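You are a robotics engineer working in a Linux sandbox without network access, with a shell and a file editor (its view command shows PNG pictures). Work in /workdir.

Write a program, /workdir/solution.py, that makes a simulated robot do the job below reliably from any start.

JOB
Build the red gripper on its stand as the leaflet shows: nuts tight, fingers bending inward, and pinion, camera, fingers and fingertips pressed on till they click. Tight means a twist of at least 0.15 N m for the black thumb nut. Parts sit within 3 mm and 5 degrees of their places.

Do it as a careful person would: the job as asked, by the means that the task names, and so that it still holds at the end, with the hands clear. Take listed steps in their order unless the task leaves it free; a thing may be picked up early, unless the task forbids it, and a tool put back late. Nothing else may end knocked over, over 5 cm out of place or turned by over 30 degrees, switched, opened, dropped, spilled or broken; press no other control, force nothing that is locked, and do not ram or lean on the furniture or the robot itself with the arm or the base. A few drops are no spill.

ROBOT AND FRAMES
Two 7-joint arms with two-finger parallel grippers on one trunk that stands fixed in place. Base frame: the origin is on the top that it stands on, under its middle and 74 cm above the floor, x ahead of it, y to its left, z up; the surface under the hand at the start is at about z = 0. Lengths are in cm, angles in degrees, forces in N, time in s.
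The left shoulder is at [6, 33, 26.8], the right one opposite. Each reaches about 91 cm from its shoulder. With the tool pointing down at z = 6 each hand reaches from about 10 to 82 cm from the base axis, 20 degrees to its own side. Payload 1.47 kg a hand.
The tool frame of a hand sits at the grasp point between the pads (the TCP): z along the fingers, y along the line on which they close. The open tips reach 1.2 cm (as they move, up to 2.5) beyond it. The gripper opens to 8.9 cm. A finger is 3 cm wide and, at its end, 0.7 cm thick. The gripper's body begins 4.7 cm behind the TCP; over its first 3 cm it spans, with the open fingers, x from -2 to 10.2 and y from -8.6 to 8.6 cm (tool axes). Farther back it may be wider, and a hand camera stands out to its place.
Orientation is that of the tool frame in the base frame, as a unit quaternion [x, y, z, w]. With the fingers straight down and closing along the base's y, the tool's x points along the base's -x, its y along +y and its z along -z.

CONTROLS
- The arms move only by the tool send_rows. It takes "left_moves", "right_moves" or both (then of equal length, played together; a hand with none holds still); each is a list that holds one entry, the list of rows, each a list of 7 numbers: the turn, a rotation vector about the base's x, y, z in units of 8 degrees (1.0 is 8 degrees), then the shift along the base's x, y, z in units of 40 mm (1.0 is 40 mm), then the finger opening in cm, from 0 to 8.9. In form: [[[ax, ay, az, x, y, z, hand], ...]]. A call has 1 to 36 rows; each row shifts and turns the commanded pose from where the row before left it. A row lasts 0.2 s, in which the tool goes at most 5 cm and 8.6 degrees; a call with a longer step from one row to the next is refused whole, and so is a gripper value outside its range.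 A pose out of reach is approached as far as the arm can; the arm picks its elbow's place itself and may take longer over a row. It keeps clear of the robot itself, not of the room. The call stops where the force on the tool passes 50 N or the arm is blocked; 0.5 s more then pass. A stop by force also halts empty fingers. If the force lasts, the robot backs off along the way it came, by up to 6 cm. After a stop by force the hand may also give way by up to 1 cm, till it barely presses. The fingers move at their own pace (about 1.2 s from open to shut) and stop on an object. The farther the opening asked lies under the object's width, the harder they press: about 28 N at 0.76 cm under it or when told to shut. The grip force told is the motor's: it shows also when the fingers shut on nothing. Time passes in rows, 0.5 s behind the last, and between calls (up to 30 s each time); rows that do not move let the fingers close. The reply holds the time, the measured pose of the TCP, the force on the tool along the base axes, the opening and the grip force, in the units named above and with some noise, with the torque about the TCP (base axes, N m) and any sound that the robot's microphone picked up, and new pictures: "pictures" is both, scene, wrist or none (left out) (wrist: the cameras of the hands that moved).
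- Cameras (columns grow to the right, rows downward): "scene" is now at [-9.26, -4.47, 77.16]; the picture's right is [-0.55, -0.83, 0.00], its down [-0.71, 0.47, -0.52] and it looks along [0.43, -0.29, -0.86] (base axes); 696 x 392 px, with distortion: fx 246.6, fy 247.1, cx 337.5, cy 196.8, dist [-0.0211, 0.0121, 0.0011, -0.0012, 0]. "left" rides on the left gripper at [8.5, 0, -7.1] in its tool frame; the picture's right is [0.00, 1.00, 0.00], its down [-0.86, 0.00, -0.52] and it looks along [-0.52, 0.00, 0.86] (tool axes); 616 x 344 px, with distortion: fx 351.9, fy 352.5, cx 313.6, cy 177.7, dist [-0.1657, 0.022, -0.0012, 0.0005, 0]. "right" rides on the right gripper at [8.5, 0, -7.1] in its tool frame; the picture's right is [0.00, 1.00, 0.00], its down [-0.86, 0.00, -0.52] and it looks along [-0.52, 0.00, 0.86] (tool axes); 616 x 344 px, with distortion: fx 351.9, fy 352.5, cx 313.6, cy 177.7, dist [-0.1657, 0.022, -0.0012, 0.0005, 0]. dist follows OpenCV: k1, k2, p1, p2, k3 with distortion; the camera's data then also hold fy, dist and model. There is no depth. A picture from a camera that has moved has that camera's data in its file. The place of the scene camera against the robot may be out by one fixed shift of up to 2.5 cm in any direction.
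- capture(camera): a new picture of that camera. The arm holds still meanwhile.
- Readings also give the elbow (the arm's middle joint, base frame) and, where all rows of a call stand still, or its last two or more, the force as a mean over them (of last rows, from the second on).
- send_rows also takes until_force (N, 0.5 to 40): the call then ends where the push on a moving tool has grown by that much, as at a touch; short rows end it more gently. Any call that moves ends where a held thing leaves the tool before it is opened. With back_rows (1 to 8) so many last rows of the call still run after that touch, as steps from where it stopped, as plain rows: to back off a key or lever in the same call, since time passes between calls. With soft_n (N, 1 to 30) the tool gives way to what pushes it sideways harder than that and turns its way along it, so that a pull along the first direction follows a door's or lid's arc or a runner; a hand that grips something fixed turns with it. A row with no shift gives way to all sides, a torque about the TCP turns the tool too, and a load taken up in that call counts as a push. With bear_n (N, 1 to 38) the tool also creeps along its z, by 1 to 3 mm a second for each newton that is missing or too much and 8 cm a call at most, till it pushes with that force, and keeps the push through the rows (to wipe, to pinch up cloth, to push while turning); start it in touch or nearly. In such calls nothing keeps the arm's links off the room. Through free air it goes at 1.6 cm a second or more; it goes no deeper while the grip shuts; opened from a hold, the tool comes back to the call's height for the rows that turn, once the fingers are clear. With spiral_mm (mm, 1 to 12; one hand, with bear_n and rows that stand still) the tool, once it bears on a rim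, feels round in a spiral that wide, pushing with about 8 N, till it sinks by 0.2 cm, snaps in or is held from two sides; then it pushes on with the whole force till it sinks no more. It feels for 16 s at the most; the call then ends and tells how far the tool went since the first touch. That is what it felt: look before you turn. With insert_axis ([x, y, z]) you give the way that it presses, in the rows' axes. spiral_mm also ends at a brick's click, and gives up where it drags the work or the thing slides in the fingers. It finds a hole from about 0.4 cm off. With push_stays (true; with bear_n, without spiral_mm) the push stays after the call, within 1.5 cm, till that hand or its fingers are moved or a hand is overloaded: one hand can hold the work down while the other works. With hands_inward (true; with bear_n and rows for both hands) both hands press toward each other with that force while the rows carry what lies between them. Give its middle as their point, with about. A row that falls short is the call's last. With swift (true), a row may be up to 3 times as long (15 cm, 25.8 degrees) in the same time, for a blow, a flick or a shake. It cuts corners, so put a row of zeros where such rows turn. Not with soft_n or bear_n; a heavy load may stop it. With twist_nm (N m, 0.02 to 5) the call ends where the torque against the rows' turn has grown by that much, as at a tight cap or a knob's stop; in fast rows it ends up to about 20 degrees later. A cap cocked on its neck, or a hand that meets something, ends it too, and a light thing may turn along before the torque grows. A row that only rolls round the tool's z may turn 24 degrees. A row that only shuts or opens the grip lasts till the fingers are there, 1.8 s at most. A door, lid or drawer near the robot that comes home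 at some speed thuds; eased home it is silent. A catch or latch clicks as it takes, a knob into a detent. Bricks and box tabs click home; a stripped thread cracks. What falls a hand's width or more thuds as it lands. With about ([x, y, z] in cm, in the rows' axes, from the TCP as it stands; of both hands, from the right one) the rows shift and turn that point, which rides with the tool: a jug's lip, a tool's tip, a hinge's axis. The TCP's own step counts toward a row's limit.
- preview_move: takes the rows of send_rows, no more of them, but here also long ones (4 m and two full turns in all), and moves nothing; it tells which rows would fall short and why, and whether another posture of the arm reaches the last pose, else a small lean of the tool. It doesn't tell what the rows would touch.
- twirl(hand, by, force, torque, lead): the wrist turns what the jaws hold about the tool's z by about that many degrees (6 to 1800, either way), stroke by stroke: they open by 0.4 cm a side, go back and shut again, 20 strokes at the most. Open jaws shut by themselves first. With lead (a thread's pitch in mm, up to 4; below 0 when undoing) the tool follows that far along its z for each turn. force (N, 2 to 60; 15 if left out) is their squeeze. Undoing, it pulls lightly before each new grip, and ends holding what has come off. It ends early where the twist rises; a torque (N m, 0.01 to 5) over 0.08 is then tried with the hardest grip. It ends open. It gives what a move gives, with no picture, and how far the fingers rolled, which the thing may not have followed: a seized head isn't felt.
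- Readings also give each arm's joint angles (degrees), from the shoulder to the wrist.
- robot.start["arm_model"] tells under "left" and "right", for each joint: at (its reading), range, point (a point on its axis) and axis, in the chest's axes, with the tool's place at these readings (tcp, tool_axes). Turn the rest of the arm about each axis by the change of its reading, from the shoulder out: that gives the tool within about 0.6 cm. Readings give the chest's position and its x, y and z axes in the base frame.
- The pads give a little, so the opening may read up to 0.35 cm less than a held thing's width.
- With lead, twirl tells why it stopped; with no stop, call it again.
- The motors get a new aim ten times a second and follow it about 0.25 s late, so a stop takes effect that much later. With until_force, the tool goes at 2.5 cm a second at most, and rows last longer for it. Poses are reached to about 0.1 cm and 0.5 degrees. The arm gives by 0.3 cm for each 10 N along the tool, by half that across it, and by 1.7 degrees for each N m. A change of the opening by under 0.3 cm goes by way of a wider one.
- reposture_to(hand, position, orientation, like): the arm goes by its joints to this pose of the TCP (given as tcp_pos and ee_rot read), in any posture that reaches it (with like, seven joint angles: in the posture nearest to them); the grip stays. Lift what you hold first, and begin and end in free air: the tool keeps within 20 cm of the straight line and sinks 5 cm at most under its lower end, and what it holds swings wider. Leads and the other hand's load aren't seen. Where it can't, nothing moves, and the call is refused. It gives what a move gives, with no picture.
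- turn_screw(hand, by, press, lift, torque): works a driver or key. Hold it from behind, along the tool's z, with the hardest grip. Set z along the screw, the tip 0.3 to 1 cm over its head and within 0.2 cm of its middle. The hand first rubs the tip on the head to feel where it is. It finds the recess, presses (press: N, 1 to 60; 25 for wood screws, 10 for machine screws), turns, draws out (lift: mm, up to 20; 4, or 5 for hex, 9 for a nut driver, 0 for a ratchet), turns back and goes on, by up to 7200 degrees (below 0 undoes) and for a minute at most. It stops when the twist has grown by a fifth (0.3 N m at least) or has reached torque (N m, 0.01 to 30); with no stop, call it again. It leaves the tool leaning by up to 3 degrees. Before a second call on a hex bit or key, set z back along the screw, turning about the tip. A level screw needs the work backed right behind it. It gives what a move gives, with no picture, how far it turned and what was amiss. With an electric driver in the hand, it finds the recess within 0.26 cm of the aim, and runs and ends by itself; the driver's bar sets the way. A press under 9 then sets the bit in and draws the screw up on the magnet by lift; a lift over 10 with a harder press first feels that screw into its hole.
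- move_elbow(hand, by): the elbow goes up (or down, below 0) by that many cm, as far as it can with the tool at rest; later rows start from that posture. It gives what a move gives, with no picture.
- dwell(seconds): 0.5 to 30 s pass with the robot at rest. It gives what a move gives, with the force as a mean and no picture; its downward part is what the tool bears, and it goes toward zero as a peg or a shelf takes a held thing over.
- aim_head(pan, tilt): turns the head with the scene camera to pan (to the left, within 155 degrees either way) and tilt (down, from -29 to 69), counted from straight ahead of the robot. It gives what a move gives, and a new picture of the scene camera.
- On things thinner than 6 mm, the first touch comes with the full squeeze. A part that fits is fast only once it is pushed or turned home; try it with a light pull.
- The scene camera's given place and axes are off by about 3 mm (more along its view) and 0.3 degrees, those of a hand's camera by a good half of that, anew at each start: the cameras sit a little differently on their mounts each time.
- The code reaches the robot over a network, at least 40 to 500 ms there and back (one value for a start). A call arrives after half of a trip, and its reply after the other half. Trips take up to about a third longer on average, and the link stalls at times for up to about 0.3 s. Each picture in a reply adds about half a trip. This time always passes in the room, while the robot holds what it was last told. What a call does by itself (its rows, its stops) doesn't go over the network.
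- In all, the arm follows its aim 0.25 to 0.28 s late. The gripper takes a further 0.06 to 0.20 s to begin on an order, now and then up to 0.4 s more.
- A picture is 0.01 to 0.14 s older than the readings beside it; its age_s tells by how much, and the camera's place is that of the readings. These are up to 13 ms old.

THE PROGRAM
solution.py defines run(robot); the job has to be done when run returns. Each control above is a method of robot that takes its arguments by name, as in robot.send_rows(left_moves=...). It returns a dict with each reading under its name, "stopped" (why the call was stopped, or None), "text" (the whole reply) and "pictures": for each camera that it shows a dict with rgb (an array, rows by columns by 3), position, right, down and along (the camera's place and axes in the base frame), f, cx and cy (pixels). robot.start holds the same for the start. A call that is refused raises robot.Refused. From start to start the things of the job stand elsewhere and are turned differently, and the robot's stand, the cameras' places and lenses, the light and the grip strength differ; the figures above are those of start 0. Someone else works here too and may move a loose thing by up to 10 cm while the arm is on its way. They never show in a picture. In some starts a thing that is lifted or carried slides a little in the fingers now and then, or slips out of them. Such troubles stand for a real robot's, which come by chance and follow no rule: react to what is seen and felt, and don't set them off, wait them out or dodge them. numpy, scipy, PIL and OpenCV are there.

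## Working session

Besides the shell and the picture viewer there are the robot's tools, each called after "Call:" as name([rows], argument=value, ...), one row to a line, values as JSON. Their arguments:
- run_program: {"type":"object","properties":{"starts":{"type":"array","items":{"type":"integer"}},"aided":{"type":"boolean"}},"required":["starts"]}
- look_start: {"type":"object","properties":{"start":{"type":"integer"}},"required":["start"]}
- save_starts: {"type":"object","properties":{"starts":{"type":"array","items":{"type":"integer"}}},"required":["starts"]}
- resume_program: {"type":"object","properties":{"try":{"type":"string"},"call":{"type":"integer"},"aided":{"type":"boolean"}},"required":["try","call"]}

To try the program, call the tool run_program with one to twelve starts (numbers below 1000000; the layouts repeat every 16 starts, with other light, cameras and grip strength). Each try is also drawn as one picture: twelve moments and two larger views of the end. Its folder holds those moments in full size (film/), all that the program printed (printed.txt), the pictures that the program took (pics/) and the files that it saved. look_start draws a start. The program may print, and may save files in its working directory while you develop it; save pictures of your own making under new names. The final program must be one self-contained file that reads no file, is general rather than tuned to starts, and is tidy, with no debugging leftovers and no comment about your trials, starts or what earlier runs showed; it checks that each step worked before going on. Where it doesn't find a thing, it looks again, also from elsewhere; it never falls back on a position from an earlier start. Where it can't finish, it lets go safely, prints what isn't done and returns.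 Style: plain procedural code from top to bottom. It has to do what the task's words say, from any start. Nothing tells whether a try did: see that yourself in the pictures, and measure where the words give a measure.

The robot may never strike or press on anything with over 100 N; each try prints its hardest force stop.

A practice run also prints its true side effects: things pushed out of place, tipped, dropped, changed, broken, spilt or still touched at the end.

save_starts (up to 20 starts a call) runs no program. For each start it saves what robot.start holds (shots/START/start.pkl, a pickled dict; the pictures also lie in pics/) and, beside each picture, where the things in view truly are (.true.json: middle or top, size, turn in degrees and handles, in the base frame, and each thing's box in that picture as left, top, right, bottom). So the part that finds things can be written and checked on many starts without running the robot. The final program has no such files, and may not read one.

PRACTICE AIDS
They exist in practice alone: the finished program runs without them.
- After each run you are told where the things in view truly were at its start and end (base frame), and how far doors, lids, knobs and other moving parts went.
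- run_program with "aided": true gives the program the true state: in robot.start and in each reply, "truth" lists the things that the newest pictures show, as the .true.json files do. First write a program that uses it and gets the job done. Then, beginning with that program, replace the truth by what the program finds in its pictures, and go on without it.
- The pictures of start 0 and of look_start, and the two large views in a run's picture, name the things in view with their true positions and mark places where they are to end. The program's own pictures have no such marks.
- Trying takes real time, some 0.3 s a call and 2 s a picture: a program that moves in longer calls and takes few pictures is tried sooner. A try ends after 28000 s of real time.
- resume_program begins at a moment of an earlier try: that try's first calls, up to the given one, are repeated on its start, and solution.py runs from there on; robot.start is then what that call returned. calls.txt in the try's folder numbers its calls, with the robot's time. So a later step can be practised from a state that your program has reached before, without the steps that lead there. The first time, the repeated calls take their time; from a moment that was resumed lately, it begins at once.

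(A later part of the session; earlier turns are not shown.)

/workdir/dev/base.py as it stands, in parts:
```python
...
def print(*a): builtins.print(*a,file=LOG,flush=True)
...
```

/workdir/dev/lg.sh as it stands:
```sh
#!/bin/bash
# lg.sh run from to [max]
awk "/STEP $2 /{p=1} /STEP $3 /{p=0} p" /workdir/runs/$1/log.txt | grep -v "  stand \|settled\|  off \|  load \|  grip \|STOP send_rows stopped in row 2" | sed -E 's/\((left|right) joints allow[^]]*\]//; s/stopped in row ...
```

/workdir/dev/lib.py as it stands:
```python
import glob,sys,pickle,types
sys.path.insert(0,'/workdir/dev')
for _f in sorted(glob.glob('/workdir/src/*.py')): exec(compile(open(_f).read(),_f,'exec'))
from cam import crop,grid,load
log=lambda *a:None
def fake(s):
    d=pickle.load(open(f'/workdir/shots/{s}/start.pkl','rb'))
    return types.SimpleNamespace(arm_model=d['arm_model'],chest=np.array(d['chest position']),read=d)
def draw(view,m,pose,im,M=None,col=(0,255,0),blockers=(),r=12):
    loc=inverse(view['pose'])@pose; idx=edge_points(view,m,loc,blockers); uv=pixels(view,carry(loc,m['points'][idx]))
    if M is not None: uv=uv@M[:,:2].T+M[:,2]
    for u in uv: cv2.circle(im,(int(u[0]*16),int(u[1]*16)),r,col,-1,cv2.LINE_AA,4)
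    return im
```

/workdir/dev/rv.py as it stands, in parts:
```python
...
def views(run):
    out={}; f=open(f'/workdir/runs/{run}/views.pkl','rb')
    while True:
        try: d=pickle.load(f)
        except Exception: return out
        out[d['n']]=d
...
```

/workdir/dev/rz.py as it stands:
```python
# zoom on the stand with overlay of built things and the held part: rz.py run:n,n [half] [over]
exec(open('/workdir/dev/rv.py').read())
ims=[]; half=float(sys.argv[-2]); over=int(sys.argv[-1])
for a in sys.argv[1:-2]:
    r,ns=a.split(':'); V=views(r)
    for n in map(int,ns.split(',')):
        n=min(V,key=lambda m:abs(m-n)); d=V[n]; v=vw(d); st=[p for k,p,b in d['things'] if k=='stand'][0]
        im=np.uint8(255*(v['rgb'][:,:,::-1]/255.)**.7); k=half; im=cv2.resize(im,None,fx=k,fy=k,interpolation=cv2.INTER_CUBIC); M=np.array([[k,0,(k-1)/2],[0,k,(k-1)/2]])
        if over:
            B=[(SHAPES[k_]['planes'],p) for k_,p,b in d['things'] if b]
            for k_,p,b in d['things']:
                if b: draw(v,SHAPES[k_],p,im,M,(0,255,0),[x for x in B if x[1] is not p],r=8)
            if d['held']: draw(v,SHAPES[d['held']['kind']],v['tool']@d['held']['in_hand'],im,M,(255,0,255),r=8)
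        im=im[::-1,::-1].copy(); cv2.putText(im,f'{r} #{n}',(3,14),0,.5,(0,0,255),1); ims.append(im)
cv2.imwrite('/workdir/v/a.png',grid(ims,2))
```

```bash
cd /workdir && python3 dev/rz.py 016_start13:385,393,403,359 1.3 1; dev/lg.sh 016_start13 7 16 90
```

```text
359 #160 === STEP 7 pinion cpu 46.821
359 #160 fetch pinion left [ 17.579 -23.882] 0.000 1.466 (0 0 0 0 0) [ 78  36   0 101   0  43  72] True 15.680 1.116
384 #171 calibrate left 3 [ 0.132 -0.094  0.187 -0.047  0.103  0.038 -0.13   0.008 -0.049] 0.604 [ 29.25  -28.03   -0.005]
392 #174 REFUSED reposture_to it found no way there; nothing moved
393 #175 REFUSED reposture_to it found no way there; nothing moved
395 #176 REFUSED reposture_to it found no way there; nothing moved
395 #175   no way left [ 81  -1  -1 120   0  61  72] [ 78  29   0 100   0  51  72] 3
397 #177 REFUSED reposture_to it found no way there; nothing moved
399 #178 REFUSED reposture_to it found no way there; nothing moved
399 #177 fetch pinion left [ 17.579 -23.882] 0.000 1.466 (0 0 0 0 0) [ 78  36   0 101   0  43  72] True 17.293 1.233
399 #178 REFUSED reposture_to it found no way there; nothing moved
403 #179 REFUSED reposture_to it found no way there; nothing moved
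404 #180 REFUSED reposture_to it found no way there; nothing moved
404 #179   no way left [ 78  -1   2 120   0  62  72] [ 78  29   0 100   0  51  72] 3
406 #181 REFUSED reposture_to it found no way there; nothing moved
408 #182 REFUSED reposture_to it found no way there; nothing moved
408 #181 fetch pinion left [ 17.579 -23.882] 0.000 1.466 (0 0 -15 0 0) [ 76  32   0 111  24  30 109] True 17.559 1.169
414 #184   seen (([ 17.722 -23.681] 0.932 0.537 0.250))
420 #186   down False [ 0.082 -0.158  0.026]
425 #189 bring [ 29.517 -27.918  15.265] [64 50  0 64 14 73 59] 4.101 0.461
427 #191   built servo [-0.001  0.008 -0.     0.008] 0.334
434 #194   sink 4 [ 0.03  -0.039  0.109] (0.700 -0.200 -0.500) True heard: snap
439 #197   built pinion [ 0.01  -0.015 -0.    -0.   ] 0.563
439 #197   built pinion [-0.    -0.     0.019 -0.   ] 0.517
439 #197 === STEP 8 slider cpu 53.619
439 #197 fetch slider right [ 29.148 -59.052] 0.000 1.262 (0 0 0 0 0) [-48   1   0 154   0  25 -33] True 5.846 2.989
452 #203   seen (([ 29.044 -58.859] 0.887 0.778 0.000))
458 #204   down False [0.086 0.009 0.139]
463 #207 bring [ 29.205 -24.367  15.934] [ 20 -35   0 170   0  45 -70] 2.245 0.819
467 #210   built deck [-0.002  0.002  0.     0.045] 0.799
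473 #213   sink 4 [-0.044 -0.044  0.046] (0.400 0.100 1.300) True 
478 #216   built slider [-0.012  0.02   0.     0.519] 0.786
478 #216   built slider [-0.     0.002 -0.018  0.   ] 0.708
478 #216 === STEP 9 slider cpu 54.697
478 #216 fetch slider right [ 8.966 -7.543] 0.000 1.212 (0 0 0 0 0.700) [  83  -18    0  172    0   26 -160] True 12.329 0.730
484 #219   seen (([ 9.025 -7.533] 0.910 0.750 0.000))
489 #220   down False [0.075 0.003 0.119]
494 #223 bring [ 29.238 -31.572  16.675] [  3 -41   0 172   0  49  93] 2.120 1.236
501 #226   built deck [-0.027 -0.018  0.     0.077] 0.781
507 #230   sink 4 [ 0.023 -0.006  0.985] (0.200 0.000 0.400) True 
516 #231   spiral [-0.497  0.204  0.045]  went: [-0.6, 0.21, 0.04] 
520 #234   built slider [ 0.013  0.001  0.    -0.155] 0.758
520 #234   built slider [ 0.     0.     0.021 -0.   ] 0.753
520 #234 === STEP 10 cover cpu 57.337
520 #234 fetch cover right [ 40.317 -48.726] 0.000 1.330 (0 0 0 0 0) [-25   8   0 148   0  24  60] True 6.036 4.000
524 #237   seen (([ 40.128 -48.844] 0.875 0.885 0.000))
530 #238   down False [ 0.102 -0.126  0.018]
535 #241 bring [ 29.269 -28.181  14.637] [ 12 -38   0 172   0  45 102] 2.977 0.632
546 #248   sink 4 [ 0.031 -0.022  0.051] (0.000 0.300 -0.500) True 
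550 #251   built cover [0.043 0.055 0.    0.018] 0.824
550 #251   built cover [ 0.001  0.002 -0.045 -0.   ] 0.436
550 #251 === STEP 11 nut cpu 58.899
550 #251 fetch nut right [ 20.774 -49.065] 0.000 1.279 (0 0 0 0 0) [-17 -29 -45 177 -42  32  38] True 11.505 4.000
557 #254   seen (([ 20.668 -48.905] 0.878 0.763 0.000))
566 #257   down False [0.092 0.035 0.051]
571 #260 bring [ 32.337 -21.739  15.546] [ 23 -27   0 162   0  45 -37] 1.426 0.973
581 #267   sink 4 [-0.044 -0.049  0.492] (-0.700 0.100 0.900) True 
644 #268   twirl [ 32.4  -21.81  11.93] ((fingers rolled: 1140.0 strokes: 7) 
722 #269 STOP twirl the twist at the wrist rose to the torque asked for
722 #269   twirl [ 32.38 -21.8   11.54] ((fingers rolled: 1030.0 strokes: 8 stopped: the twist at the wrist rose to the torque asked for) 
725 #272   built nut [-0.026  0.018  0.    -0.   ] 0.623
725 #272   built nut [ 0.     0.     0.047 -0.   ] 0.636
725 #272 === STEP 12 nut cpu 63.447
725 #272 fetch nut right [ 41.727 -35.009] 0.000 1.244 (0 0 0 0 0) [ -3   3   0 152   0  25  41] True 4.238 4.000
730 #275   seen (([ 41.717 -35.033] 0.880 0.758 0.000))
736 #276   down False [ 0.093 -0.017  0.061]
740 #279 bring [ 32.38  -34.231  16.249] [ -3 -33   0 166   0  47  57] 1.606 0.941
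747 #284   sink 4 [0.008 0.028 1.122] (-0.900 0.100 -0.300) True 
757 #285   spiral [-0.002  0.048  0.322]  went: [-0.01, 0.0, -0.18] 
819 #286   twirl [ 32.38 -34.19  11.76] ((fingers rolled: 1050.0 strokes: 7) 
879 #287   twirl [ 32.37 -34.21  11.64] ((fingers rolled: 890.0 strokes: 6) 
883 #290   built nut [ 0.022  0.053  0.    -0.   ] 0.627
883 #290   built nut [-0.     0.     0.077 -0.   ] 0.648
883 #290 === STEP 13 nut cpu 64.950
883 #290 fetch nut right [ 28.336 -48.311] 0.000 1.172 (0 0 0 0 0) [-34 -12   0 169   0  23  74] True 5.480 4.000
888 #293   seen (([ 28.325 -48.31 ] 0.863 0.742 0.000))
893 #294   down False [0.065 0.03  0.061]
898 #297 bring [ 26.128 -21.799  16.206] [ 29 -43   0 172   0  51 -76] 2.194 0.881
910 #304   sink 4 [0.005 0.018 0.517] (0.800 -0.500 0.800) True 
974 #305   twirl [ 26.26 -21.82  11.95] ((fingers rolled: 1180.0 strokes: 7) 
1033 #306   twirl [ 26.23 -21.83  11.65] ((fingers rolled: 900.0 strokes: 6) 
1037 #309   built nut [-0.038  0.042  0.    -0.   ] 0.634
1037 #309   built nut [-0.    -0.     0.075  0.   ] 0.577
1037 #309 === STEP 14 nut cpu 66.139
1037 #309 fetch nut right [ 13.08  -22.817] 0.000 1.123 (0 0 -30 0 0) [ 51 -17   0 171   3  56   3] False 19.838 3.042
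1047 #313   seen (([ 13.048 -22.932] 0.876 0.773 0.000))
1054 #315   down False [0.139 0.086 0.053]
1059 #318 set down nut [30. -8.  0.] 0.000 [ 33  14   0 136  27  55  28] -4.239 -18.092
1070 #322 fetch nut right [30. -8.] 0.000 1.300 (0 0 0 0 0) [ 46   1   0 154   0  24   1] True 6.097 4.000
1073 #325   seen (([30.029 -8.167] 0.827 0.773 0.000))
```

View /workdir/v/a.png

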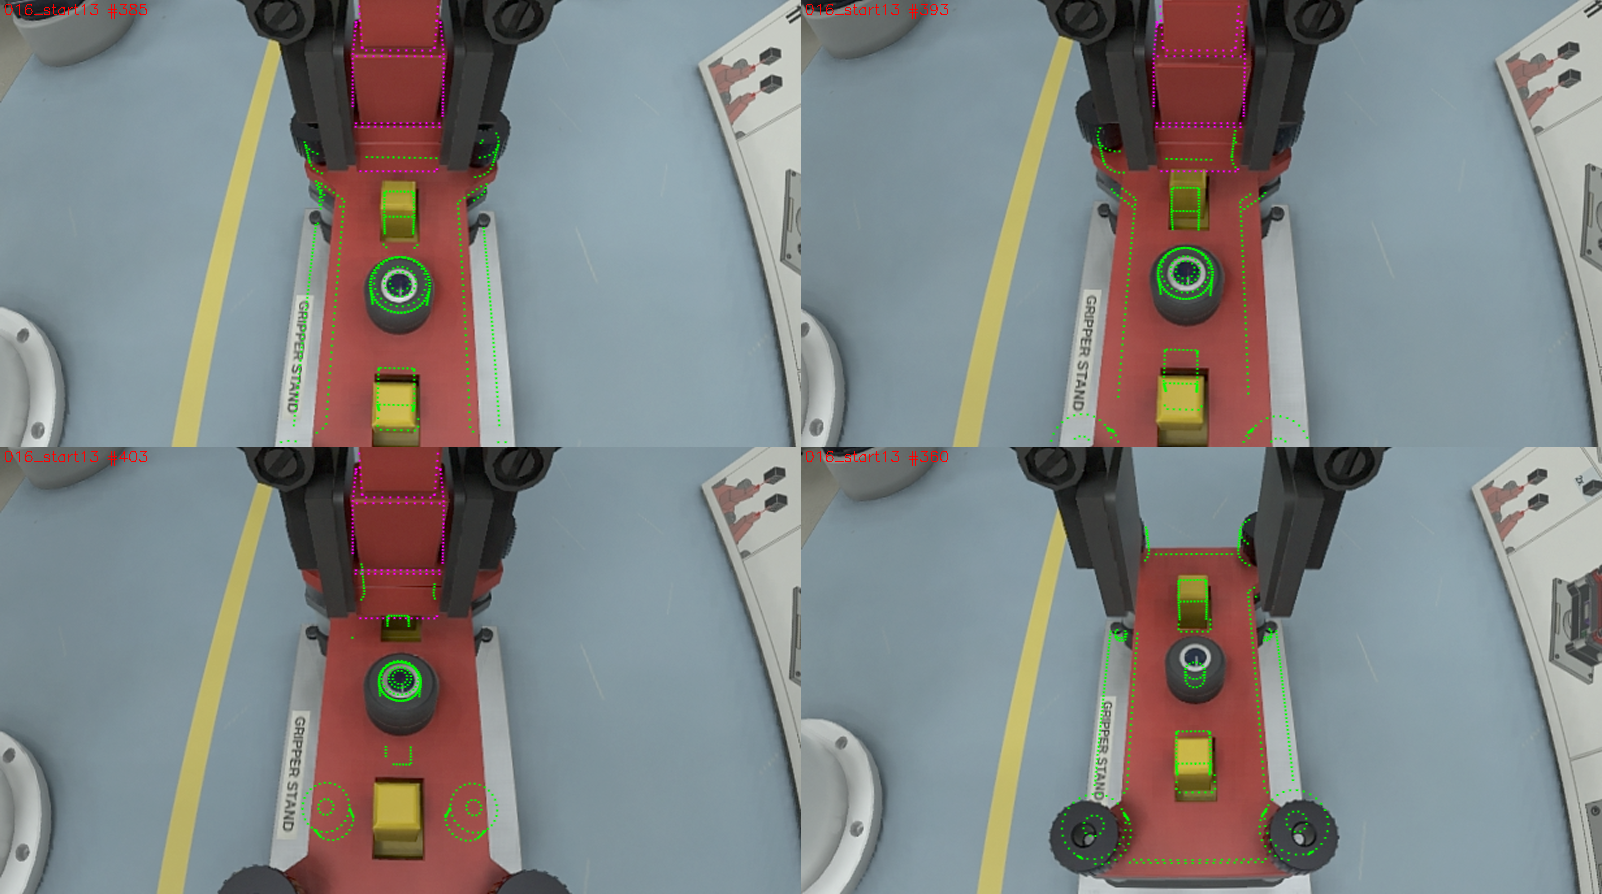

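```bash
cd /workdir && cat > /tmp/o.py <<'E'
exec(open('/workdir/dev/rv.py').read())
for r in ('016_start13','016_start7','016_start10'):
    V=views(r)
    for n in sorted(V)[::8]:
        st=[p for k,p,b in V[n]['things'] if k=='stand']
        if st: print(r,n,'%.1e'%np.abs(st[0][:3,:3].T@st[0][:3,:3]-np.eye(3)).max(),end='; ')
    print()
E
python3 /tmp/o.py; cat dev/rv.py
```

```text
016_start13 42 4.4e-16; 016_start13 67 5.6e-15; 016_start13 94 1.8e-13; 016_start13 126 5.6e-12; 016_start13 154 9.0e-11; 016_start13 191 2.2e-09; 016_start13 219 1.4e-07; 016_start13 246 2.2e-06; 016_start13 278 7.1e-05; 016_start13 309 2.3e-03; 016_start13 346 3.6e-02; 016_start13 378 2.5e-01; 016_start13 418 6.9e-01; 016_start13 458 6.9e-01; 016_start13 498 6.9e-01; 016_start13 537 6.9e-01; 016_start13 574 6.9e-01; 
016_start7 52 1.3e-15; 016_start7 77 3.2e-14; 016_start7 108 5.2e-13; 016_start7 142 3.3e-11; 016_start7 176 2.7e-10; 016_start7 207 8.5e-09; 016_start7 233 1.4e-07; 016_start7 260 8.7e-06; 016_start7 287 1.4e-04; 016_start7 317 4.5e-03; 016_start7 346 1.3e-01; 016_start7 374 2.4e-01; 016_start7 403 2.4e-01; 016_start7 439 2.4e-01; 
016_start10 56 6.7e-16; 016_start10 85 2.2e-14; 016_start10 113 7.1e-13; 016_start10 139 1.1e-11; 016_start10 168 1.8e-10; 016_start10 195 2.9e-09; 016_start10 223 1.9e-07; 016_start10 250 3.0e-06; 016_start10 289 9.5e-05; 016_start10 320 1.5e-03; 016_start10 356 2.4e-02; 016_start10 390 3.1e-01; 016_start10 434 3.1e-01; 016_start10 478 3.1e-01; 016_start10 522 3.1e-01; 016_start10 566 3.1e-01; 
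exec(open('/workdir/dev/lib.py').read())
import zlib,time
np.set_printoptions(precision=3,suppress=True,linewidth=200)
def views(run):
    out={}; f=open(f'/workdir/runs/{run}/views.pkl','rb')
    while True:
        try: d=pickle.load(f)
        except Exception: return out
        out[d['n']]=d
def vw(d):
    v=dict(d['view']); v['rgb']=cv2.imdecode(v['rgb'],1); v['tone']=cv2.GaussianBlur(np.sqrt(v['rgb'].astype(np.float32)+10),(0,0),0.6); return v
def state(run,step):
    w,steps,n,_=pickle.loads(zlib.decompress(open(glob.glob(f'/workdir/runs/{run}/cp{step}_*.pkl')[0],'rb').read())); return w,steps
def zoom(v,P,half,size=300,gamma=.75):
    uv=project(v,np.array(P,float)); k=size/2/(half*v['focal'][0]/norm(v['pose'][:3,3]-P)); M=np.array([[-k,0,size/2+k*uv[0]],[0,-k,size/2+k*uv[1]]])
    return np.uint8(255*(cv2.warpAffine(v['rgb'][:,:,::-1],M,(size,size),flags=cv2.INTER_CUBIC)/255.)**gamma),M
def show(run,ns,cols=2,over=True):
    V=views(run); ims=[]
    for n in ns:
        d=V[n]; v=vw(d); im=v['rgb'][:,:,::-1].copy()
        if over:
            for k,p,b in d['things']:
                if not b: draw(v,SHAPES[k],p,im,r=6)
        im=im[::-1,::-1].copy(); cv2.putText(im,f'{run} #{n}',(3,14),0,.5,(0,0,255),1); ims.append(im)
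    return ims
if __name__=='__main__' and sys.argv[0].endswith('rv.py'):
    ims=[]
    for a in sys.argv[1:]:
        r,ns=a.split(':'); ims+=show(r,map(int,ns.split(',')))
    cv2.imwrite('/workdir/v/a.png',grid(ims,2))
```

```bash
cd /workdir; for d in runs/01[3-6]_start*; do echo "$d: $(grep -c STEP $d/log.txt) steps; $(grep -B1 'SLID\|LOST' $d/log.txt | grep -v '^--' | cut -c1-110 | head -12 | tr '\n' '|')"; done | cut -c1-900
```

```text
runs/013_start0:  steps; 
runs/013_start1:  steps; 
runs/013_start12:  steps; 
runs/013_start13:  steps; 
runs/013_start2:  steps; 
runs/013_start3:  steps; 
runs/013_start6:  steps; 
runs/013_start9:  steps; 
runs/014_start1: 1 steps; 
runs/014_start3: 1 steps; 189 #86   load driver [-0.211  0.002  0.271  0.    -3.098 -0.   ] 0.800|189 #86 SLID|191 #88   load driver [-0.149  0.01   0.226 -0.    -0.881 -0.   ] 0.696|191 #88 SLID|245 #103   load driver [-0.018  0.01  -0.055  0.     2.91  -0.   ] 0.682|245 #103 SLID|287 #123   load driver [-0.138  0.001  0.163  0.    -2.898 -0.   ] 0.767|287 #123 SLID|289 #125   load driver [-0.171  0.008  0.27  -0.    -1.062 -0.   ] 0.781|289 #125 SLID|385 #160   load driver [-0.185 -0.002  0.282 -0.    -3.116  0.   ] 0.789|385 #160 SLID|
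runs/014_start7: 4 steps; 174 #90   load driver [-0.195 -0.001  0.174 -0.     3.715  0.   ] 0.600|174 #90 SLID|176 #92   load driver [-0.244 -0.006  0.219  0.     2.351  0.   ] 0.584|176 #92 SLID|215 #107   load driver [-0.255 -0.016  0.104 -0.     4.508  0.   ] 0.567|215 #107 SLID|253 #128   load driver [-0.126  0.012  0.091  0.     3.445 -0.   ] 0.603|253 #128 SLID|254 #130   load driver [-0.17   0.005  0.084  0.     4.037 -0.   ] 0.628|254 #130 SLID|272 #137   load driver [-0.226  0.011  0.081  0.     5.107 -0.   ] 0.637|272 #137 SLID|
runs/014_start9: 2 steps; 102 #53   load driver [-0.254 -0.016  0.148 -0.    -2.996  0.   ] 0.730|102 #53 SLID|128 #61   load driver [ 0.021 -0.001 -0.153 -0.     3.292 -0.   ] 0.701|128 #61 SLID|
runs/015_start1: 0 steps; 
runs/016_start1: 11 steps; 128 #59   load driver [ 0.128  0.    -0.     0.    -0.    -0.   ] 0.640|128 #59 SLID|129 #61   load driver [ 0.128  0.    -0.     0.    -0.    -0.   ] 0.542|129 #61 SLID|426 #219   load pinion [ 0.13  0.    0.   -0.   -0.   -0.  ] 0.330|426 #219 SLID|437 #224   load pinion [ 0.166 -0.     0.    -0.    -0.    -0.   ] 0.403|437 #224 SLID|590 #308   load cover [ 0.108 -0.    -0.     0.     0.    -0.   ] 0.315|590 #308 SLID|591 #310   load cover [ 0.103 -0.    -0.    -0.     0.     0.   ] 0.309|591 #310 SLID|
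runs/016_start10: 17 steps; 120 #56   load driver [-0.103  0.     0.     0.     0.    -0.   ] 0.360|120 #56 SLID|
runs/016_start12: 10 steps; 382 #192   load pinion [0.38 0.   0.   0.   0.   0.  ] 0.302|382 #192 SLID|400 #200   load pinion [ 0.11  0.    0.   -0.    0.    0.  ] 0.242|400 #200 SLID|608 #285   load pinion [ 0.101  0.     0.    -0.    -0.     0.   ] 0.274|608 #285 SLID|781 #361   load slider [ 0.177  0.     0.     0.     0.    -0.   ] 0.396|781 #361 SLID|
runs/016_start13: 17 steps; 1345 #395   load finger [-0.119 -0.    -0.     0.    -0.     0.   ] 0.418|1345 #395 SLID|
runs/016_start2: 16 steps; 139 #71   load servo [-0.156  0.    -0.    -0.    -0.    -0.   ] 0.557|139 #71 SLID|391 #201   load pinion [ 0.188 -0.     0.     0.    -0.    -0.   ] 0.462|391 #201 SLID|405 #210   load pinion [ 0.188 -0.     0.     0.    -0.     0.   ] 0.445|405 #210 SLID|406 #212   load pinion [ 0.17  0.    0.    0.   -0.    0.  ] 0.353|406 #212 SLID|553 #285   load slider [-0.18 -0.    0.   -0.    0.    0.  ] 0.411|553 #285 SLID|554 #287   load slider [-0.176 -0.     0.    -0.     0.     0.   ] 0.407|554 #287 SLID|
runs/016_start7: 20 steps; 1295 #437   load fingertip [ 0.166  0.    -0.     0.     0.    -0.   ] 0.483|1295 #437 SLID|1296 #439   load fingertip [ 0.16  0.   -0.    0.    0.   -0.  ] 0.489|1296 #439 SLID|grep: runs/013_start0/log.txt: No such file or directory
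grep: runs/013_start0/log.txt: No such file or directory
grep: runs/013_start1/log.txt: No such file or directory
grep: runs/013_start1/log.txt: No such file or directory
grep: runs/013_start12/log.txt: No such file or directory
grep: runs/013_start12/log.txt: No such file or directory
grep: runs/013_start13/log.txt: No such file or directory
grep: runs/013_start13/log.txt: No such file or directory
grep: runs/013_start2/log.txt: No such file or directory
grep: runs/013_start2/log.txt: No such file or directory
grep: runs/013_start3/log.txt: No such file or directory
grep: runs/013_start3/log.txt: No such file or directory
grep: runs/013_start6/log.txt: No such file or directory
grep: runs/013_start6/log.txt: No such file or directory
grep: runs/013_start9/log.txt: No such file or directory
grep: runs/013_start9/log.txt: No such file or directory
```

```bash
cd /workdir && dev/lg.sh 016_start2 11 17 75
```

```text
627 #320 === STEP 11 nut cpu 47.806
627 #320 fetch nut left [14.417  8.819] 0.000 1.220 (0 0 0 0 0) [  71  -15    0  172    0   23 -107] True 7.562 3.532
633 #324   seen (([14.42  8.77] 0.891 0.759 0.000))
639 #326   down False [-0.04  -0.08  -0.069]
643 #329 bring [32.47  18.347 15.54 ] [ 29 -23   0 159   0  44  59] 1.394 0.977
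653 #335   sink 4 [ 0.02  -0.001  0.562] (-1.000 0.400 0.900) True 
715 #336   twirl [32.41 18.15 11.87] ((fingers rolled: 1160.0 strokes: 7) 
775 #337   twirl [32.4  18.15 11.66] ((fingers rolled: 900.0 strokes: 6) 
778 #340   built nut [-0.035  0.068  0.    -0.   ] 0.614
778 #340   built nut [-0.     0.     0.052  0.   ] 0.351
778 #340 === STEP 12 nut cpu 49.337
778 #340 fetch nut left [ 23.777 -17.422] 0.000 1.271 (0 0 0 0 0) [ 71  28   0 113   0  38 -20] True 6.551 2.623
784 #343   seen (([ 24.185 -17.141] 0.869 0.774 0.000))
790 #345   down False [ 0.055 -0.109 -0.029]
794 #348 bring [32.388  5.946 16.317] [ 46  -8   0 145   0  42 -14] 1.114 0.991
802 #354   sink 4 [ 0.046 -0.061  1.061] (-1.100 -0.500 0.400) True 
805 #355   spiral [-0.004 -0.141  0.421]  went: [-0.05, -0.06, -0.62] 
866 #356   twirl [32.41  5.79 11.89] ((fingers rolled: 1040.0 strokes: 7) 
936 #357   twirl [32.39  5.76 11.65] ((fingers rolled: 1080.0 strokes: 7) 
939 #360   built nut [ 0.035 -0.015  0.     0.   ] 0.165
939 #360   built nut [ 0.    -0.    -0.014  0.   ] 0.154
939 #360 === STEP 13 nut cpu 51.090
939 #360 fetch nut left [22.843 -4.679] 0.000 1.210 (0 0 0 0 0) [ 66  11   0 141   0  28 -80] True 6.191 3.969
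943 #363   seen (([22.94  -4.718] 0.883 0.736 0.000))
950 #365   down False [ 0.03  -0.092 -0.039]
954 #368 bring [26.283 17.826 16.268] [  37  -36    0  168    0   48 -158] 1.875 0.952
963 #375   sink 4 [-0.042  0.003  0.521] (0.100 0.300 0.600) True 
981 #376 STOP twirl the grip shut on nothing
981 #376   twirl [26.76 16.5  11.85] ((fingers rolled: 50.0 strokes: 1 stopped: the grip shut on nothing) 
985 #379   built nut [ 0.002  0.014 -0.     0.   ] 0.163
985 #379   built nut [-0.     0.    -0.052  0.   ] 0.166
985 #379 === STEP 14 nut cpu 52.577
985 #379 fetch nut left [ 31.166 -22.118] 0.000 1.184 (0 0 0 0 0) [65 40  0 94  0 47 96] True 5.955 4.000
990 #382   seen (([ 31.219 -22.132] 0.796 0.841 0.000))
995 #383   down False [-0.019 -0.108  0.001]
999 #386 bring [26.935  8.747 16.245] [ 49 -19   0 156   0  43 -26] 1.973 0.656
1009 #393   sink 4 [ 0.003 -0.041  0.652] (-0.200 0.200 0.300) True 
1071 #394   twirl [27.65 10.26 12.17] ((fingers rolled: 1080.0 strokes: 7) 
1132 #395   twirl [27.66 10.28 12.21] ((fingers rolled: 900.0 strokes: 6) 
1134 #398   built nut [0. 0. 0. 0.] 0.000
1134 #398   built nut [0. 0. 0. 0.] 0.000
1134 #398 === STEP 15 camera cpu 53.889
1134 #398 fetch camera left [40.675 32.592] 0.000 1.318 (0 0 0 0 0) [  1   2   0 154   0  23  31] True 4.687 4.000
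1142 #402   seen (([40.68  32.562] 0.891 0.723 0.200))
1147 #403   down False [ 0.03  -0.092  0.033]
1151 #406 set down camera [38.  2.  0.] 0.000 [ 44  16   0 134   0  30  14] -4.422 -17.394
1163 #410 fetch camera right [38.  2.] 0.000 1.300 (0 0 0 0 0) [ 48  20   0 128   0  32 -27] True 7.028 4.000
1178 #418   seen (([37.972  2.025] 0.905 0.863 0.200))
1178 #418 fetch camera right [37.972  2.025] 0.000 1.515 (0 0 -15 0 0) [ 44  19   0 130  30  31  78] True 10.575 0.703
1188 #422   seen (([37.964  2.076] 0.866 0.807 0.200))
1194 #424   down False [0.035 0.018 0.097]
1197 #427 set down camera [36. -8.  0.] 0.000 [ 34  12   0 139  22  38  46] -4.195 -11.244
1210 #431 fetch camera right [36. -8.] 0.000 1.300 (0 0 0 0 0) [ 40   9   0 146   0  26  10] True 12.896 4.000
1216 #434   seen ()
1216 #434 fetch camera left [36. -8.] 0.000 1.000 (0 0 0 0 0) [ 54  25   0 120   0  35 114] True 14.300 4.000
1235 #441   seen ()
1244 #444   peer camera [36. -8.  0.] True
1247 #446   peer camera [36.  1.  0.] True
1261 #452   peer camera [27. -8.  0.] True
1264 #454   peer camera [45. -8.  0.] True
1271 #456   peer camera [36. -8.  0.] True
1274 #458   peer camera [ 36. -17.   0.] True
1279 #460   peer camera [14.088  1.353  0.   ] True
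1283 #462   peer camera [29.25  7.5   0.  ] True
1287 #465   peer camera [-4.  7.  1.] True
1292 #468   peer camera [36.  1.  0.] True
1297 #470   peer camera [27. -8.  0.] True
1308 #475   peer camera [65. 34.  1.] True
1318 #480   peer camera [ 62. -17.   1.] True
1329 #485   peer camera [24.404 13.481  0.   ] True
1336 #487   peer camera [31.25 17.5   0.  ] True
1340 #489   peer camera [49.5 -5.5  0. ] True
1340 #489 fetch camera left [37.132 -7.402] 123.523 1.328 (0 0 -15 0 0) [ 57  24   0 123 -28  32 -83] False 44.991 4.000
1348 #492   seen ()
1348 #492 fetch camera right [37.132 -7.402] 123.523 1.028 (0 180 15 0 0) [ 36   7   0 153 -40   8  58] False 47.516 0.497
```

```bash
cd /workdir && for s in 1 2 7 10 12 13; do echo "--- $s"; awk '/STEP 7 /{p=1} /STEP 10 /{p=0} p' runs/016_start$s/log.txt | grep "STEP\|sink\|spiral\|built slider\|built deck\|built pinion\|built servo\|  load\|fetch" | grep -v "\] 0.000 1\.[0-9]* .* False" | sed -E 's/\{.stopped.*//; s/stopped in row.*//; s/the (left|right) tool went since the first touch/went/; s/ +/ /g' | cut -c1-135 | head -42; done
```

```text
--- 1
395 #200 === STEP 7 pinion cpu 54.200
395 #200 fetch pinion left [39.155 16.495] 0.000 1.297 (0 0 0 0 0) [ 26 6 0 150 0 24 -13] True 7.353 1.856
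404 #206 load pinion [ 0.119 -0.008 0. -0. 0. 0. ] 0.395
409 #209 built servo [ 0.012 0.003 -0. 0.003] 0.422
409 #209 load pinion [-0.025 0. -0. -0. 0. -0. ] 0.488
410 #211 load pinion [-0.029 0. -0. -0. 0. 0. ] 0.532
412 #212 sink 4 [ 0.005 -0.099 0.786] (-0.100 -0.300 1.100) True 
419 #213 spiral [-0.015 0.031 -0.024] (left joints allow a turn about the tool's z of: [260.0, -180.0] went: [-0.09, 0.1, -0.75] 
420 #214 sink 12 [ 0.045 -0.009 -0.044] (-0.300 0.200 1.700) True 
424 #215 sink 28 [ 0.075 -0.069 -0.014] (-8.600 8.600 24.300) False 
425 #217 built servo [ 0.021 -0.005 0. -0.004] 0.445
425 #217 load pinion [ 0.038 -0. 0. 0. -0. 0. ] 0.347
426 #219 load pinion [ 0.13 0. 0. -0. -0. -0. ] 0.330
430 #220 sink 4 [ 0.095 0.003 -0.023] (-1.100 -0.100 1.000) True 
432 #221 sink 12 [ 0.065 -0.037 -0.033] (-0.600 0.200 0.900) True 
435 #222 sink 28 [ 0.055 -0.047 -0.043] (-0.600 0.600 1.400) True 
437 #224 built servo [ 0.022 0.016 -0. 0.015] 0.481
437 #224 load pinion [ 0.166 -0. 0. -0. -0. -0. ] 0.403
438 #226 load pinion [ 0.025 0. 0. -0. 0. -0. ] 0.367
443 #228 sink 4 [-0.025 0.023 -0.014] (-0.400 0.200 1.500) True 
444 #229 sink 12 [-0.045 -0.007 -0.014] (0.000 1.900 0.300) True 
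448 #230 sink 28 [-0.025 -0.017 -0.014] (-0.300 -0.800 0.900) True 
465 #237 fetch pinion left [10. 62.] 0.000 1.300 (0 0 0 0 0) [-82 -6 0 165 0 21 8] True 7.189 4.000
475 #244 load pinion [ 0.068 0.004 -0. 0. 0. 0. ] 0.489
482 #249 built servo [-0.044 0.005 -0. 0.005] 0.437
482 #249 load pinion [ 0.001 -0. -0. 0. 0. -0. ] 0.519
483 #251 load pinion [-0.009 -0. -0. 0. 0. 0. ] 0.510
486 #252 sink 4 [-0.052 -0.031 0.087] (-0.700 -0.200 0.800) True heard: snap
490 #255 built pinion [ 0.04 -0.064 0. 0. ] 0.501
490 #255 built pinion [-0. -0. 0.127 0. ] 0.413
490 #255 === STEP 8 slider cpu 57.218
490 #255 fetch slider left [23.877 27.783] 0.000 1.280 (1 180 -15 0 0) [ 12 -21 0 172 6 43 11] True 10.504 2.821
502 #261 load slider [ 0.06 -0.012 0. -0. 0. -0.327] 0.600
509 #265 built deck [ 0.017 -0.001 0. 0.113] 0.732
509 #265 load slider [-0.057 -0. -0. -0. -0. 0. ] 0.599
510 #267 load slider [-0.058 0. 0. -0. -0. 0. ] 0.559
514 #270 sink 4 [-0.001 -0.016 1.003] (0.200 0.300 -0.400) True 
516 #271 spiral [ 0.109 -0.106 -0.017] (left joints allow a turn about the tool's z of: [80.0, -270.0] went: [0.04, -0.02, -0.96] 
519 #274 built slider [0.105 0.031 0. 0.366] 0.657
519 #274 built slider [0. 0. 0.056 0. ] 0.201
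519 #274 === STEP 9 slider cpu 61.033
519 #274 fetch slider left [ 26.733 -24.049] 0.000 1.268 (0 0 0 0 0) [ 70 40 0 93 0 47 -41] True 7.856 1.876
--- 2
353 #179 === STEP 7 pinion cpu 36.500
353 #179 fetch pinion left [32.257 44.384] 0.000 1.280 (0 0 0 0 0) [-23 -7 0 166 0 21 117] True 7.841 4.000
367 #187 load pinion [-0.03 0.025 -0. 0. 0. -0. ] 0.442
374 #191 built servo [ 0.039 0.01 -0. 0.01 ] 0.476
374 #191 load pinion [ 0.007 -0. -0. -0. 0. 0. ] 0.544
375 #193 load pinion [ 0.001 0. -0. 0. 0. 0. ] 0.516
379 #196 sink 4 [-0.012 -0.003 0.796] (-0.700 0.000 0.500) True 
385 #197 spiral [-0.012 0.047 -0.024] (left joints allow a turn about the tool's z of: [260.0, -180.0] went: [-0.08, 0.03, -0.8] 
387 #198 sink 12 [ 0.028 -0.003 -0.014] (0.400 0.300 1.400) True 
389 #199 sink 28 [ 0.068 -0.063 -0.034] (0.100 -0.400 1.100) True 
391 #201 built servo [-0.024 0.02 -0. 0.019] 0.467
391 #201 load pinion [ 0.188 -0. 0. 0. -0. -0. ] 0.462
393 #203 load pinion [ 0.093 0. 0. 0. 0. -0. ] 0.374
398 #206 sink 4 [ 0.002 0.038 -0.072] (-0.300 0.700 1.600) True 
400 #207 sink 12 [ 0.032 -0.002 -0.042] (0.600 0.800 1.800) True 
403 #208 sink 28 [ 0.032 -0.002 -0.082] (-0.300 0.600 1.200) True 
405 #210 built servo [-0.011 0.008 -0. 0.008] 0.395
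405 #210 load pinion [ 0.188 -0. 0. 0. -0. 0. ] 0.445
406 #212 load pinion [ 0.17 0. 0. 0. -0. 0. ] 0.353
412 #215 sink 4 [ 0.032 0.017 -0.047] (0.400 0.800 0.200) True 
414 #216 sink 12 [ 0.032 0.007 -0.047] (-0.200 0.300 1.100) True 
417 #217 sink 28 [ 0.032 -0.003 -0.047] (-0.100 -0.100 1.200) True 
431 #223 fetch pinion left [42. 8.] 0.000 1.300 (0 0 0 0 0) [ 35 16 0 136 0 29 95] True 6.730 4.000
439 #229 load pinion [ 0.049 0.016 0. -0. 0. -0. ] 0.479
444 #232 built servo [-0.043 0.014 -0. 0.014] 0.406
444 #232 load pinion [ 0.004 0. -0. -0. -0. -0. ] 0.523
445 #234 load pinion [-0. 0. -0. -0. 0. 0.] 0.494
449 #237 sink 4 [0.02 0.022 0.772] (0.000 0.500 0.100) True 
460 #238 spiral [-0.17 0.052 -0.008] (left joints allow a turn about the tool's z of: [260.0, -180.0] went: [-0.26, 0.11, -0.79] heard:
463 #241 built pinion [ 0.044 -0.07 0. 0. ] 0.414
463 #241 built pinion [ 0. -0. 0.152 -0. ] 0.429
463 #241 === STEP 8 slider cpu 39.587
463 #241 fetch slider left [17.593 2.42 ] 0.000 1.237 (1 0 0 0 0) [ 69 -3 0 158 0 24 9] True 6.662 2.359
474 #248 load slider [-0.088 0.061 -0. 0. -0. -0.093] 0.549
480 #252 built deck [ 0.041 -0.074 0. -0.006] 0.802
480 #252 load slider [-0.028 -0. 0. 0. -0. -0. ] 0.467
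481 #254 load slider [-0.095 -0. 0. 0. 0. -0. ] 0.435
485 #257 sink 4 [ 0.013 -0.094 1.087] (0.100 0.900 -0.200) True 
502 #258 spiral [-0.047 -0.274 0.077] (left joints allow a turn about the tool's z of: [260.0, -180.0] went: [-0.16, -0.15, -0.1])
506 #261 built slider [-0.088 -0.044 0. -0.26 ] 0.392
506 #261 built slider [-0. 0. 0.119 -0. ] 0.423
506 #261 === STEP 9 slider cpu 40.935
--- 7
374 #187 === STEP 7 pinion cpu 45.057
374 #187 fetch pinion left [43.798 38.112] 0.000 1.249 (0 0 0 0 0) [ -8 8 0 147 0 25 12] True 7.520 2.500
387 #195 load pinion [ 0.135 -0.009 -0. 0. 0. 0. ] 0.518
392 #199 built servo [ 0.01 -0.003 0. -0.002] 0.271
392 #199 load pinion [-0.001 -0. -0. 0. 0. -0. ] 0.538
394 #201 load pinion [ 0.003 -0. -0. 0. 0. 0. ] 0.574
399 #204 sink 4 [-0.004 0.013 0.08 ] (-0.200 0.800 -0.100) True heard: snap
402 #207 built pinion [-0.008 -0.044 0. 0. ] 0.552
402 #207 built pinion [-0. -0. 0.049 0. ] 0.558
402 #207 === STEP 8 slider cpu 46.098
402 #207 fetch slider left [ 25.068 -16.605] 0.000 1.200 (0 180 0 0 0) [ 69 28 0 114 0 38 26] True 6.538 4.000
414 #213 load slider [ 0.073 0.006 0. -0. 0. 0.036] 0.535
420 #216 built deck [-0.024 0.005 0. 0.068] 0.786
420 #216 load slider [ 0.015 -0. -0. -0. -0. 0. ] 0.535
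421 #218 load slider [-0.014 0. 0. 0. 0. -0. ] 0.530
426 #220 sink 4 [0.045 0.059 0.024] (0.200 0.700 -0.100) True 
430 #223 built slider [-0.066 -0.004 0. 0.555] 0.706
430 #223 built slider [-0. -0. 0.145 -0. ] 0.698
430 #223 === STEP 9 slider cpu 47.249
430 #223 fetch slider left [39.381 36.249] 0.000 1.122 (0 180 0 0 0) [ -6 -1 0 157 0 25 -71] True 5.574 4.000
439 #229 load slider [-0.107 0.032 0. -0. -0. 0.028] 0.535
447 #233 built deck [ 0.043 0.005 0. -0.05 ] 0.763
447 #233 load slider [ 0.006 -0. -0. -0. -0. 0. ] 0.516
448 #235 load slider [-0.007 0. 0. 0. 0. -0. ] 0.501
452 #236 sink 4 [ 0.016 -0. -0.012] (-0.300 0.700 1.100) True 
455 #239 built slider [0.04 0.003 0. 0.108] 0.714
455 #239 built slider [ 0. -0. -0.009 -0. ] 0.675
--- 10
388 #186 === STEP 7 pinion cpu 50.154
388 #186 fetch pinion left [52.843 27.604] 0.000 1.199 (0 0 0 0 0) [ 7 20 0 128 0 32 -35] True 7.328 3.177
400 #192 load pinion [ 0.017 -0.026 -0. -0. 0. -0. ] 0.409
404 #195 built servo [-0.043 -0.02 0. -0.02 ] 0.452
404 #195 load pinion [ 0.035 -0. 0. 0. 0. 0. ] 0.522
406 #197 load pinion [ 0.002 -0. -0. 0. 0. 0. ] 0.457
409 #198 sink 4 [-0.049 -0.002 0.044] (-0.200 0.800 1.600) True heard: snap
412 #201 built pinion [ 0.011 -0.001 -0. -0. ] 0.580
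412 #201 built pinion [ 0. 0. -0.013 0. ] 0.549
412 #201 === STEP 8 slider cpu 51.518
412 #201 fetch slider left [ 7.5 -5.443] 0.000 1.273 (0 180 -15 0.450 0) [ 82 10 0 139 20 40 44] True 16.053 0.489
426 #207 load slider [-0.042 0.013 0. -0. -0. 0.083] 0.557
434 #211 built deck [-0.008 0.015 0. 0.023] 0.748
434 #211 load slider [ 0.026 -0. 0. -0. 0. -0. ] 0.597
435 #213 load slider [-0.012 0. 0. 0. 0. -0. ] 0.560
439 #216 sink 4 [ 0.014 -0.022 0.967] (-1.300 0.200 0.700) True 
457 #217 spiral [ 0.264 -0.192 0.047] (left joints allow a turn about the tool's z of: [130.0, -310.0] went: [0.2, -0.11, -0.01])
460 #220 built slider [-0.102 0.072 0. -0.869] 0.686
460 #220 built slider [-0. 0. 0.136 -0. ] 0.476
460 #220 === STEP 9 slider cpu 53.956
460 #220 fetch slider left [51.049 20.439] 0.000 1.176 (0 180 0 0 0) [ 16 18 0 129 0 33 -92] True 5.360 4.000
471 #226 load slider [ 0.086 0.017 0. -0. -0. 0.142] 0.631
479 #229 built deck [ 0.081 0.012 0. -0.001] 0.824
479 #229 load slider [-0.006 0. 0. 0. 0. -0. ] 0.587
481 #231 load slider [-0.008 0. 0. 0. 0. -0. ] 0.580
487 #234 sink 4 [ 0.021 -0.003 0.017] (0.300 -0.800 0.900) True 
490 #237 built slider [-0.017 -0.008 0. -0.082] 0.786
490 #237 built slider [ 0. -0.001 0.057 -0. ] 0.781
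--- 12
339 #171 === STEP 7 pinion cpu 34.613
339 #171 fetch pinion left [21.498 49.349] 0.000 1.234 (0 0 -15 0 0) [-43 -10 0 165 -8 39 -13] True 13.159 4.000
353 #178 load pinion [ 0.135 -0.007 0. 0. 0. -0. ] 0.518
359 #182 built servo [ 0.034 0.007 -0. 0.007] 0.476
359 #182 load pinion [ 0.002 0. 0. 0. 0. -0. ] 0.562
361 #184 load pinion [-0.006 0. -0. 0. 0. 0. ] 0.541
365 #187 sink 4 [0.088 0.091 0.765] (-0.100 0.700 0.600) True 
374 #188 spiral [0.188 0.181 0.135] (left joints allow a turn about the tool's z of: [200.0, -150.0] went: [0.09, 0.11, -0.59] 
376 #189 sink 12 [0.208 0.171 0.125] (-0.700 0.500 0.300) True 
380 #190 sink 28 [ 0.268 0.151 -0.175] (0.400 0.100 2.400) True 
382 #192 built servo [-0.019 -0.008 0. -0.008] 0.311
382 #192 load pinion [0.38 0. 0. 0. 0. 0. ] 0.302
384 #194 load pinion [ 0.011 0. -0. -0. 0. 0. ] 0.196
386 #195 sink 4 [ 0.002 -0.004 0.9 ] (0.700 1.100 0.500) True 
393 #196 spiral [-0.068 -0.044 0.84 ] (left joints allow a turn about the tool's z of: [210.0, -150.0] went: [-0.1, -0.02, -0.01] 
395 #197 sink 12 [-0.058 -0.044 0.84 ] (-0.700 -0.400 0.900) True 
398 #198 sink 28 [-0.058 -0.034 0.83 ] (-1.800 0.100 2.400) True 
400 #200 built servo [ 0.032 -0.006 0. -0.005] 0.374
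400 #200 load pinion [ 0.11 0. 0. -0. 0. 0. ] 0.242
401 #202 load pinion [ 0.093 0. 0. -0. 0. -0. ] 0.248
404 #204 sink 4 [ 0.014 -0.064 0.905] (2.300 -1.800 1.600) True 
418 #205 spiral [-0.156 0.006 0.825] (left joints allow a turn about the tool's z of: [210.0, -150.0] went: [-0.22, 0.03, -0.08] 
420 #206 sink 12 [-0.146 -0.024 0.815] (0.100 -0.700 1.300) True 
423 #207 sink 28 [-0.126 -0.034 0.795] (-1.900 -0.800 3.100) True 
437 #213 fetch pinion left [42. 30.] 0.000 1.300 (0 0 0 0 0) [ 5 5 0 151 0 24 -40] True 7.009 4.000
447 #219 load pinion [ 0.094 -0.011 0. 0. 0. 0. ] 0.428
453 #223 built servo [ 0.02 0.015 -0. 0.015] 0.359
453 #223 load pinion [ 0.012 0. -0. -0. 0. -0. ] 0.514
455 #225 load pinion [ 0.001 0. -0. -0. 0. 0. ] 0.507
458 #228 sink 4 [ 0.11 -0.131 1.34 ] (-0.600 0.200 -0.100) True 
468 #229 spiral [-0.04 -0.221 1.1 ] (left joints allow a turn about the tool's z of: [260.0, -180.0] went: [-0.19, -0.06, -0.21] 
470 #230 sink 12 [-0.04 -0.271 1.09 ] (0.200 1.200 1.500) True 
473 #231 sink 28 [-0.02 -0.281 1.06 ] (-0.900 0.500 2.100) True 
474 #233 built servo [ 0.013 -0.005 0. -0.005] 0.356
474 #233 load pinion [ 0.07 -0. 0. 0. -0. 0. ] 0.409
476 #235 load pinion [-0.012 -0. 0. 0. -0. 0. ] 0.296
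480 #238 sink 4 [ 0.082 -0.102 1.277] (-0.800 -0.600 1.600) True 
497 #239 spiral [-0.118 -0.102 1.037] (left joints allow a turn about the tool's z of: [270.0, -180.0] went: [-0.13, 0.05, -0.04])
499 #240 sink 12 [-0.218 -0.022 1.047] (1.400 -0.400 1.800) True 
502 #241 sink 28 [-0.218 -0.032 1.037] (0.700 0.500 0.600) True 
503 #243 built servo [-0.001 0.009 -0. 0.009] 0.330
503 #243 load pinion [ 0.067 -0. 0. -0. -0. 0. ] 0.385
--- 13
359 #160 === STEP 7 pinion cpu 46.821
359 #160 fetch pinion left [ 17.579 -23.882] 0.000 1.466 (0 0 0 0 0) [ 78 36 0 101 0 43 72] True 15.680 1.116
399 #177 fetch pinion left [ 17.579 -23.882] 0.000 1.466 (0 0 0 0 0) [ 78 36 0 101 0 43 72] True 17.293 1.233
408 #181 fetch pinion left [ 17.579 -23.882] 0.000 1.466 (0 0 -15 0 0) [ 76 32 0 111 24 30 109] True 17.559 1.169
422 #188 load pinion [ 0.067 -0.001 -0. -0. 0. 0. ] 0.504
427 #191 built servo [-0.001 0.008 -0. 0.008] 0.334
427 #191 load pinion [ 0.013 0. 0. 0. 0. -0. ] 0.500
430 #193 load pinion [ 0.011 0. 0. -0. 0. -0. ] 0.493
434 #194 sink 4 [ 0.03 -0.039 0.109] (0.700 -0.200 -0.500) True heard: snap
439 #197 built pinion [ 0.01 -0.015 -0. -0. ] 0.563
439 #197 built pinion [-0. -0. 0.019 -0. ] 0.517
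439 #197 === STEP 8 slider cpu 53.619
439 #197 fetch slider right [ 29.148 -59.052] 0.000 1.262 (0 0 0 0 0) [-48 1 0 154 0 25 -33] True 5.846 2.989
460 #206 load slider [ 0.05 -0.007 -0. -0. -0. 0.098] 0.664
467 #210 built deck [-0.002 0.002 0. 0.045] 0.799
467 #210 load slider [-0.003 0. -0. 0. -0. -0. ] 0.747
469 #212 load slider [-0.008 -0. -0. -0. -0. 0. ] 0.800
473 #213 sink 4 [-0.044 -0.044 0.046] (0.400 0.100 1.300) True 
478 #216 built slider [-0.012 0.02 0. 0.519] 0.786
478 #216 built slider [-0. 0.002 -0.018 0. ] 0.708
478 #216 === STEP 9 slider cpu 54.697
478 #216 fetch slider right [ 8.966 -7.543] 0.000 1.212 (0 0 0 0 0.700) [ 83 -18 0 172 0 26 -160] True 12.329 0.730
491 #222 load slider [ 0.006 -0.017 -0. -0. -0. -0.377] 0.743
501 #226 built deck [-0.027 -0.018 0. 0.077] 0.781
501 #226 load slider [-0.009 -0. -0. -0. -0. 0. ] 0.764
503 #228 load slider [-0.009 0. -0. -0. -0. 0. ] 0.796
507 #230 sink 4 [ 0.023 -0.006 0.985] (0.200 0.000 0.400) True 
516 #231 spiral [-0.497 0.204 0.045] (right joints allow a turn about the tool's z of: [120.0, -320.0] went: [-0.6, 0.21, 0.04] 
520 #234 built slider [ 0.013 0.001 0. -0.155] 0.758
520 #234 built slider [ 0. 0. 0.021 -0. ] 0.753
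```

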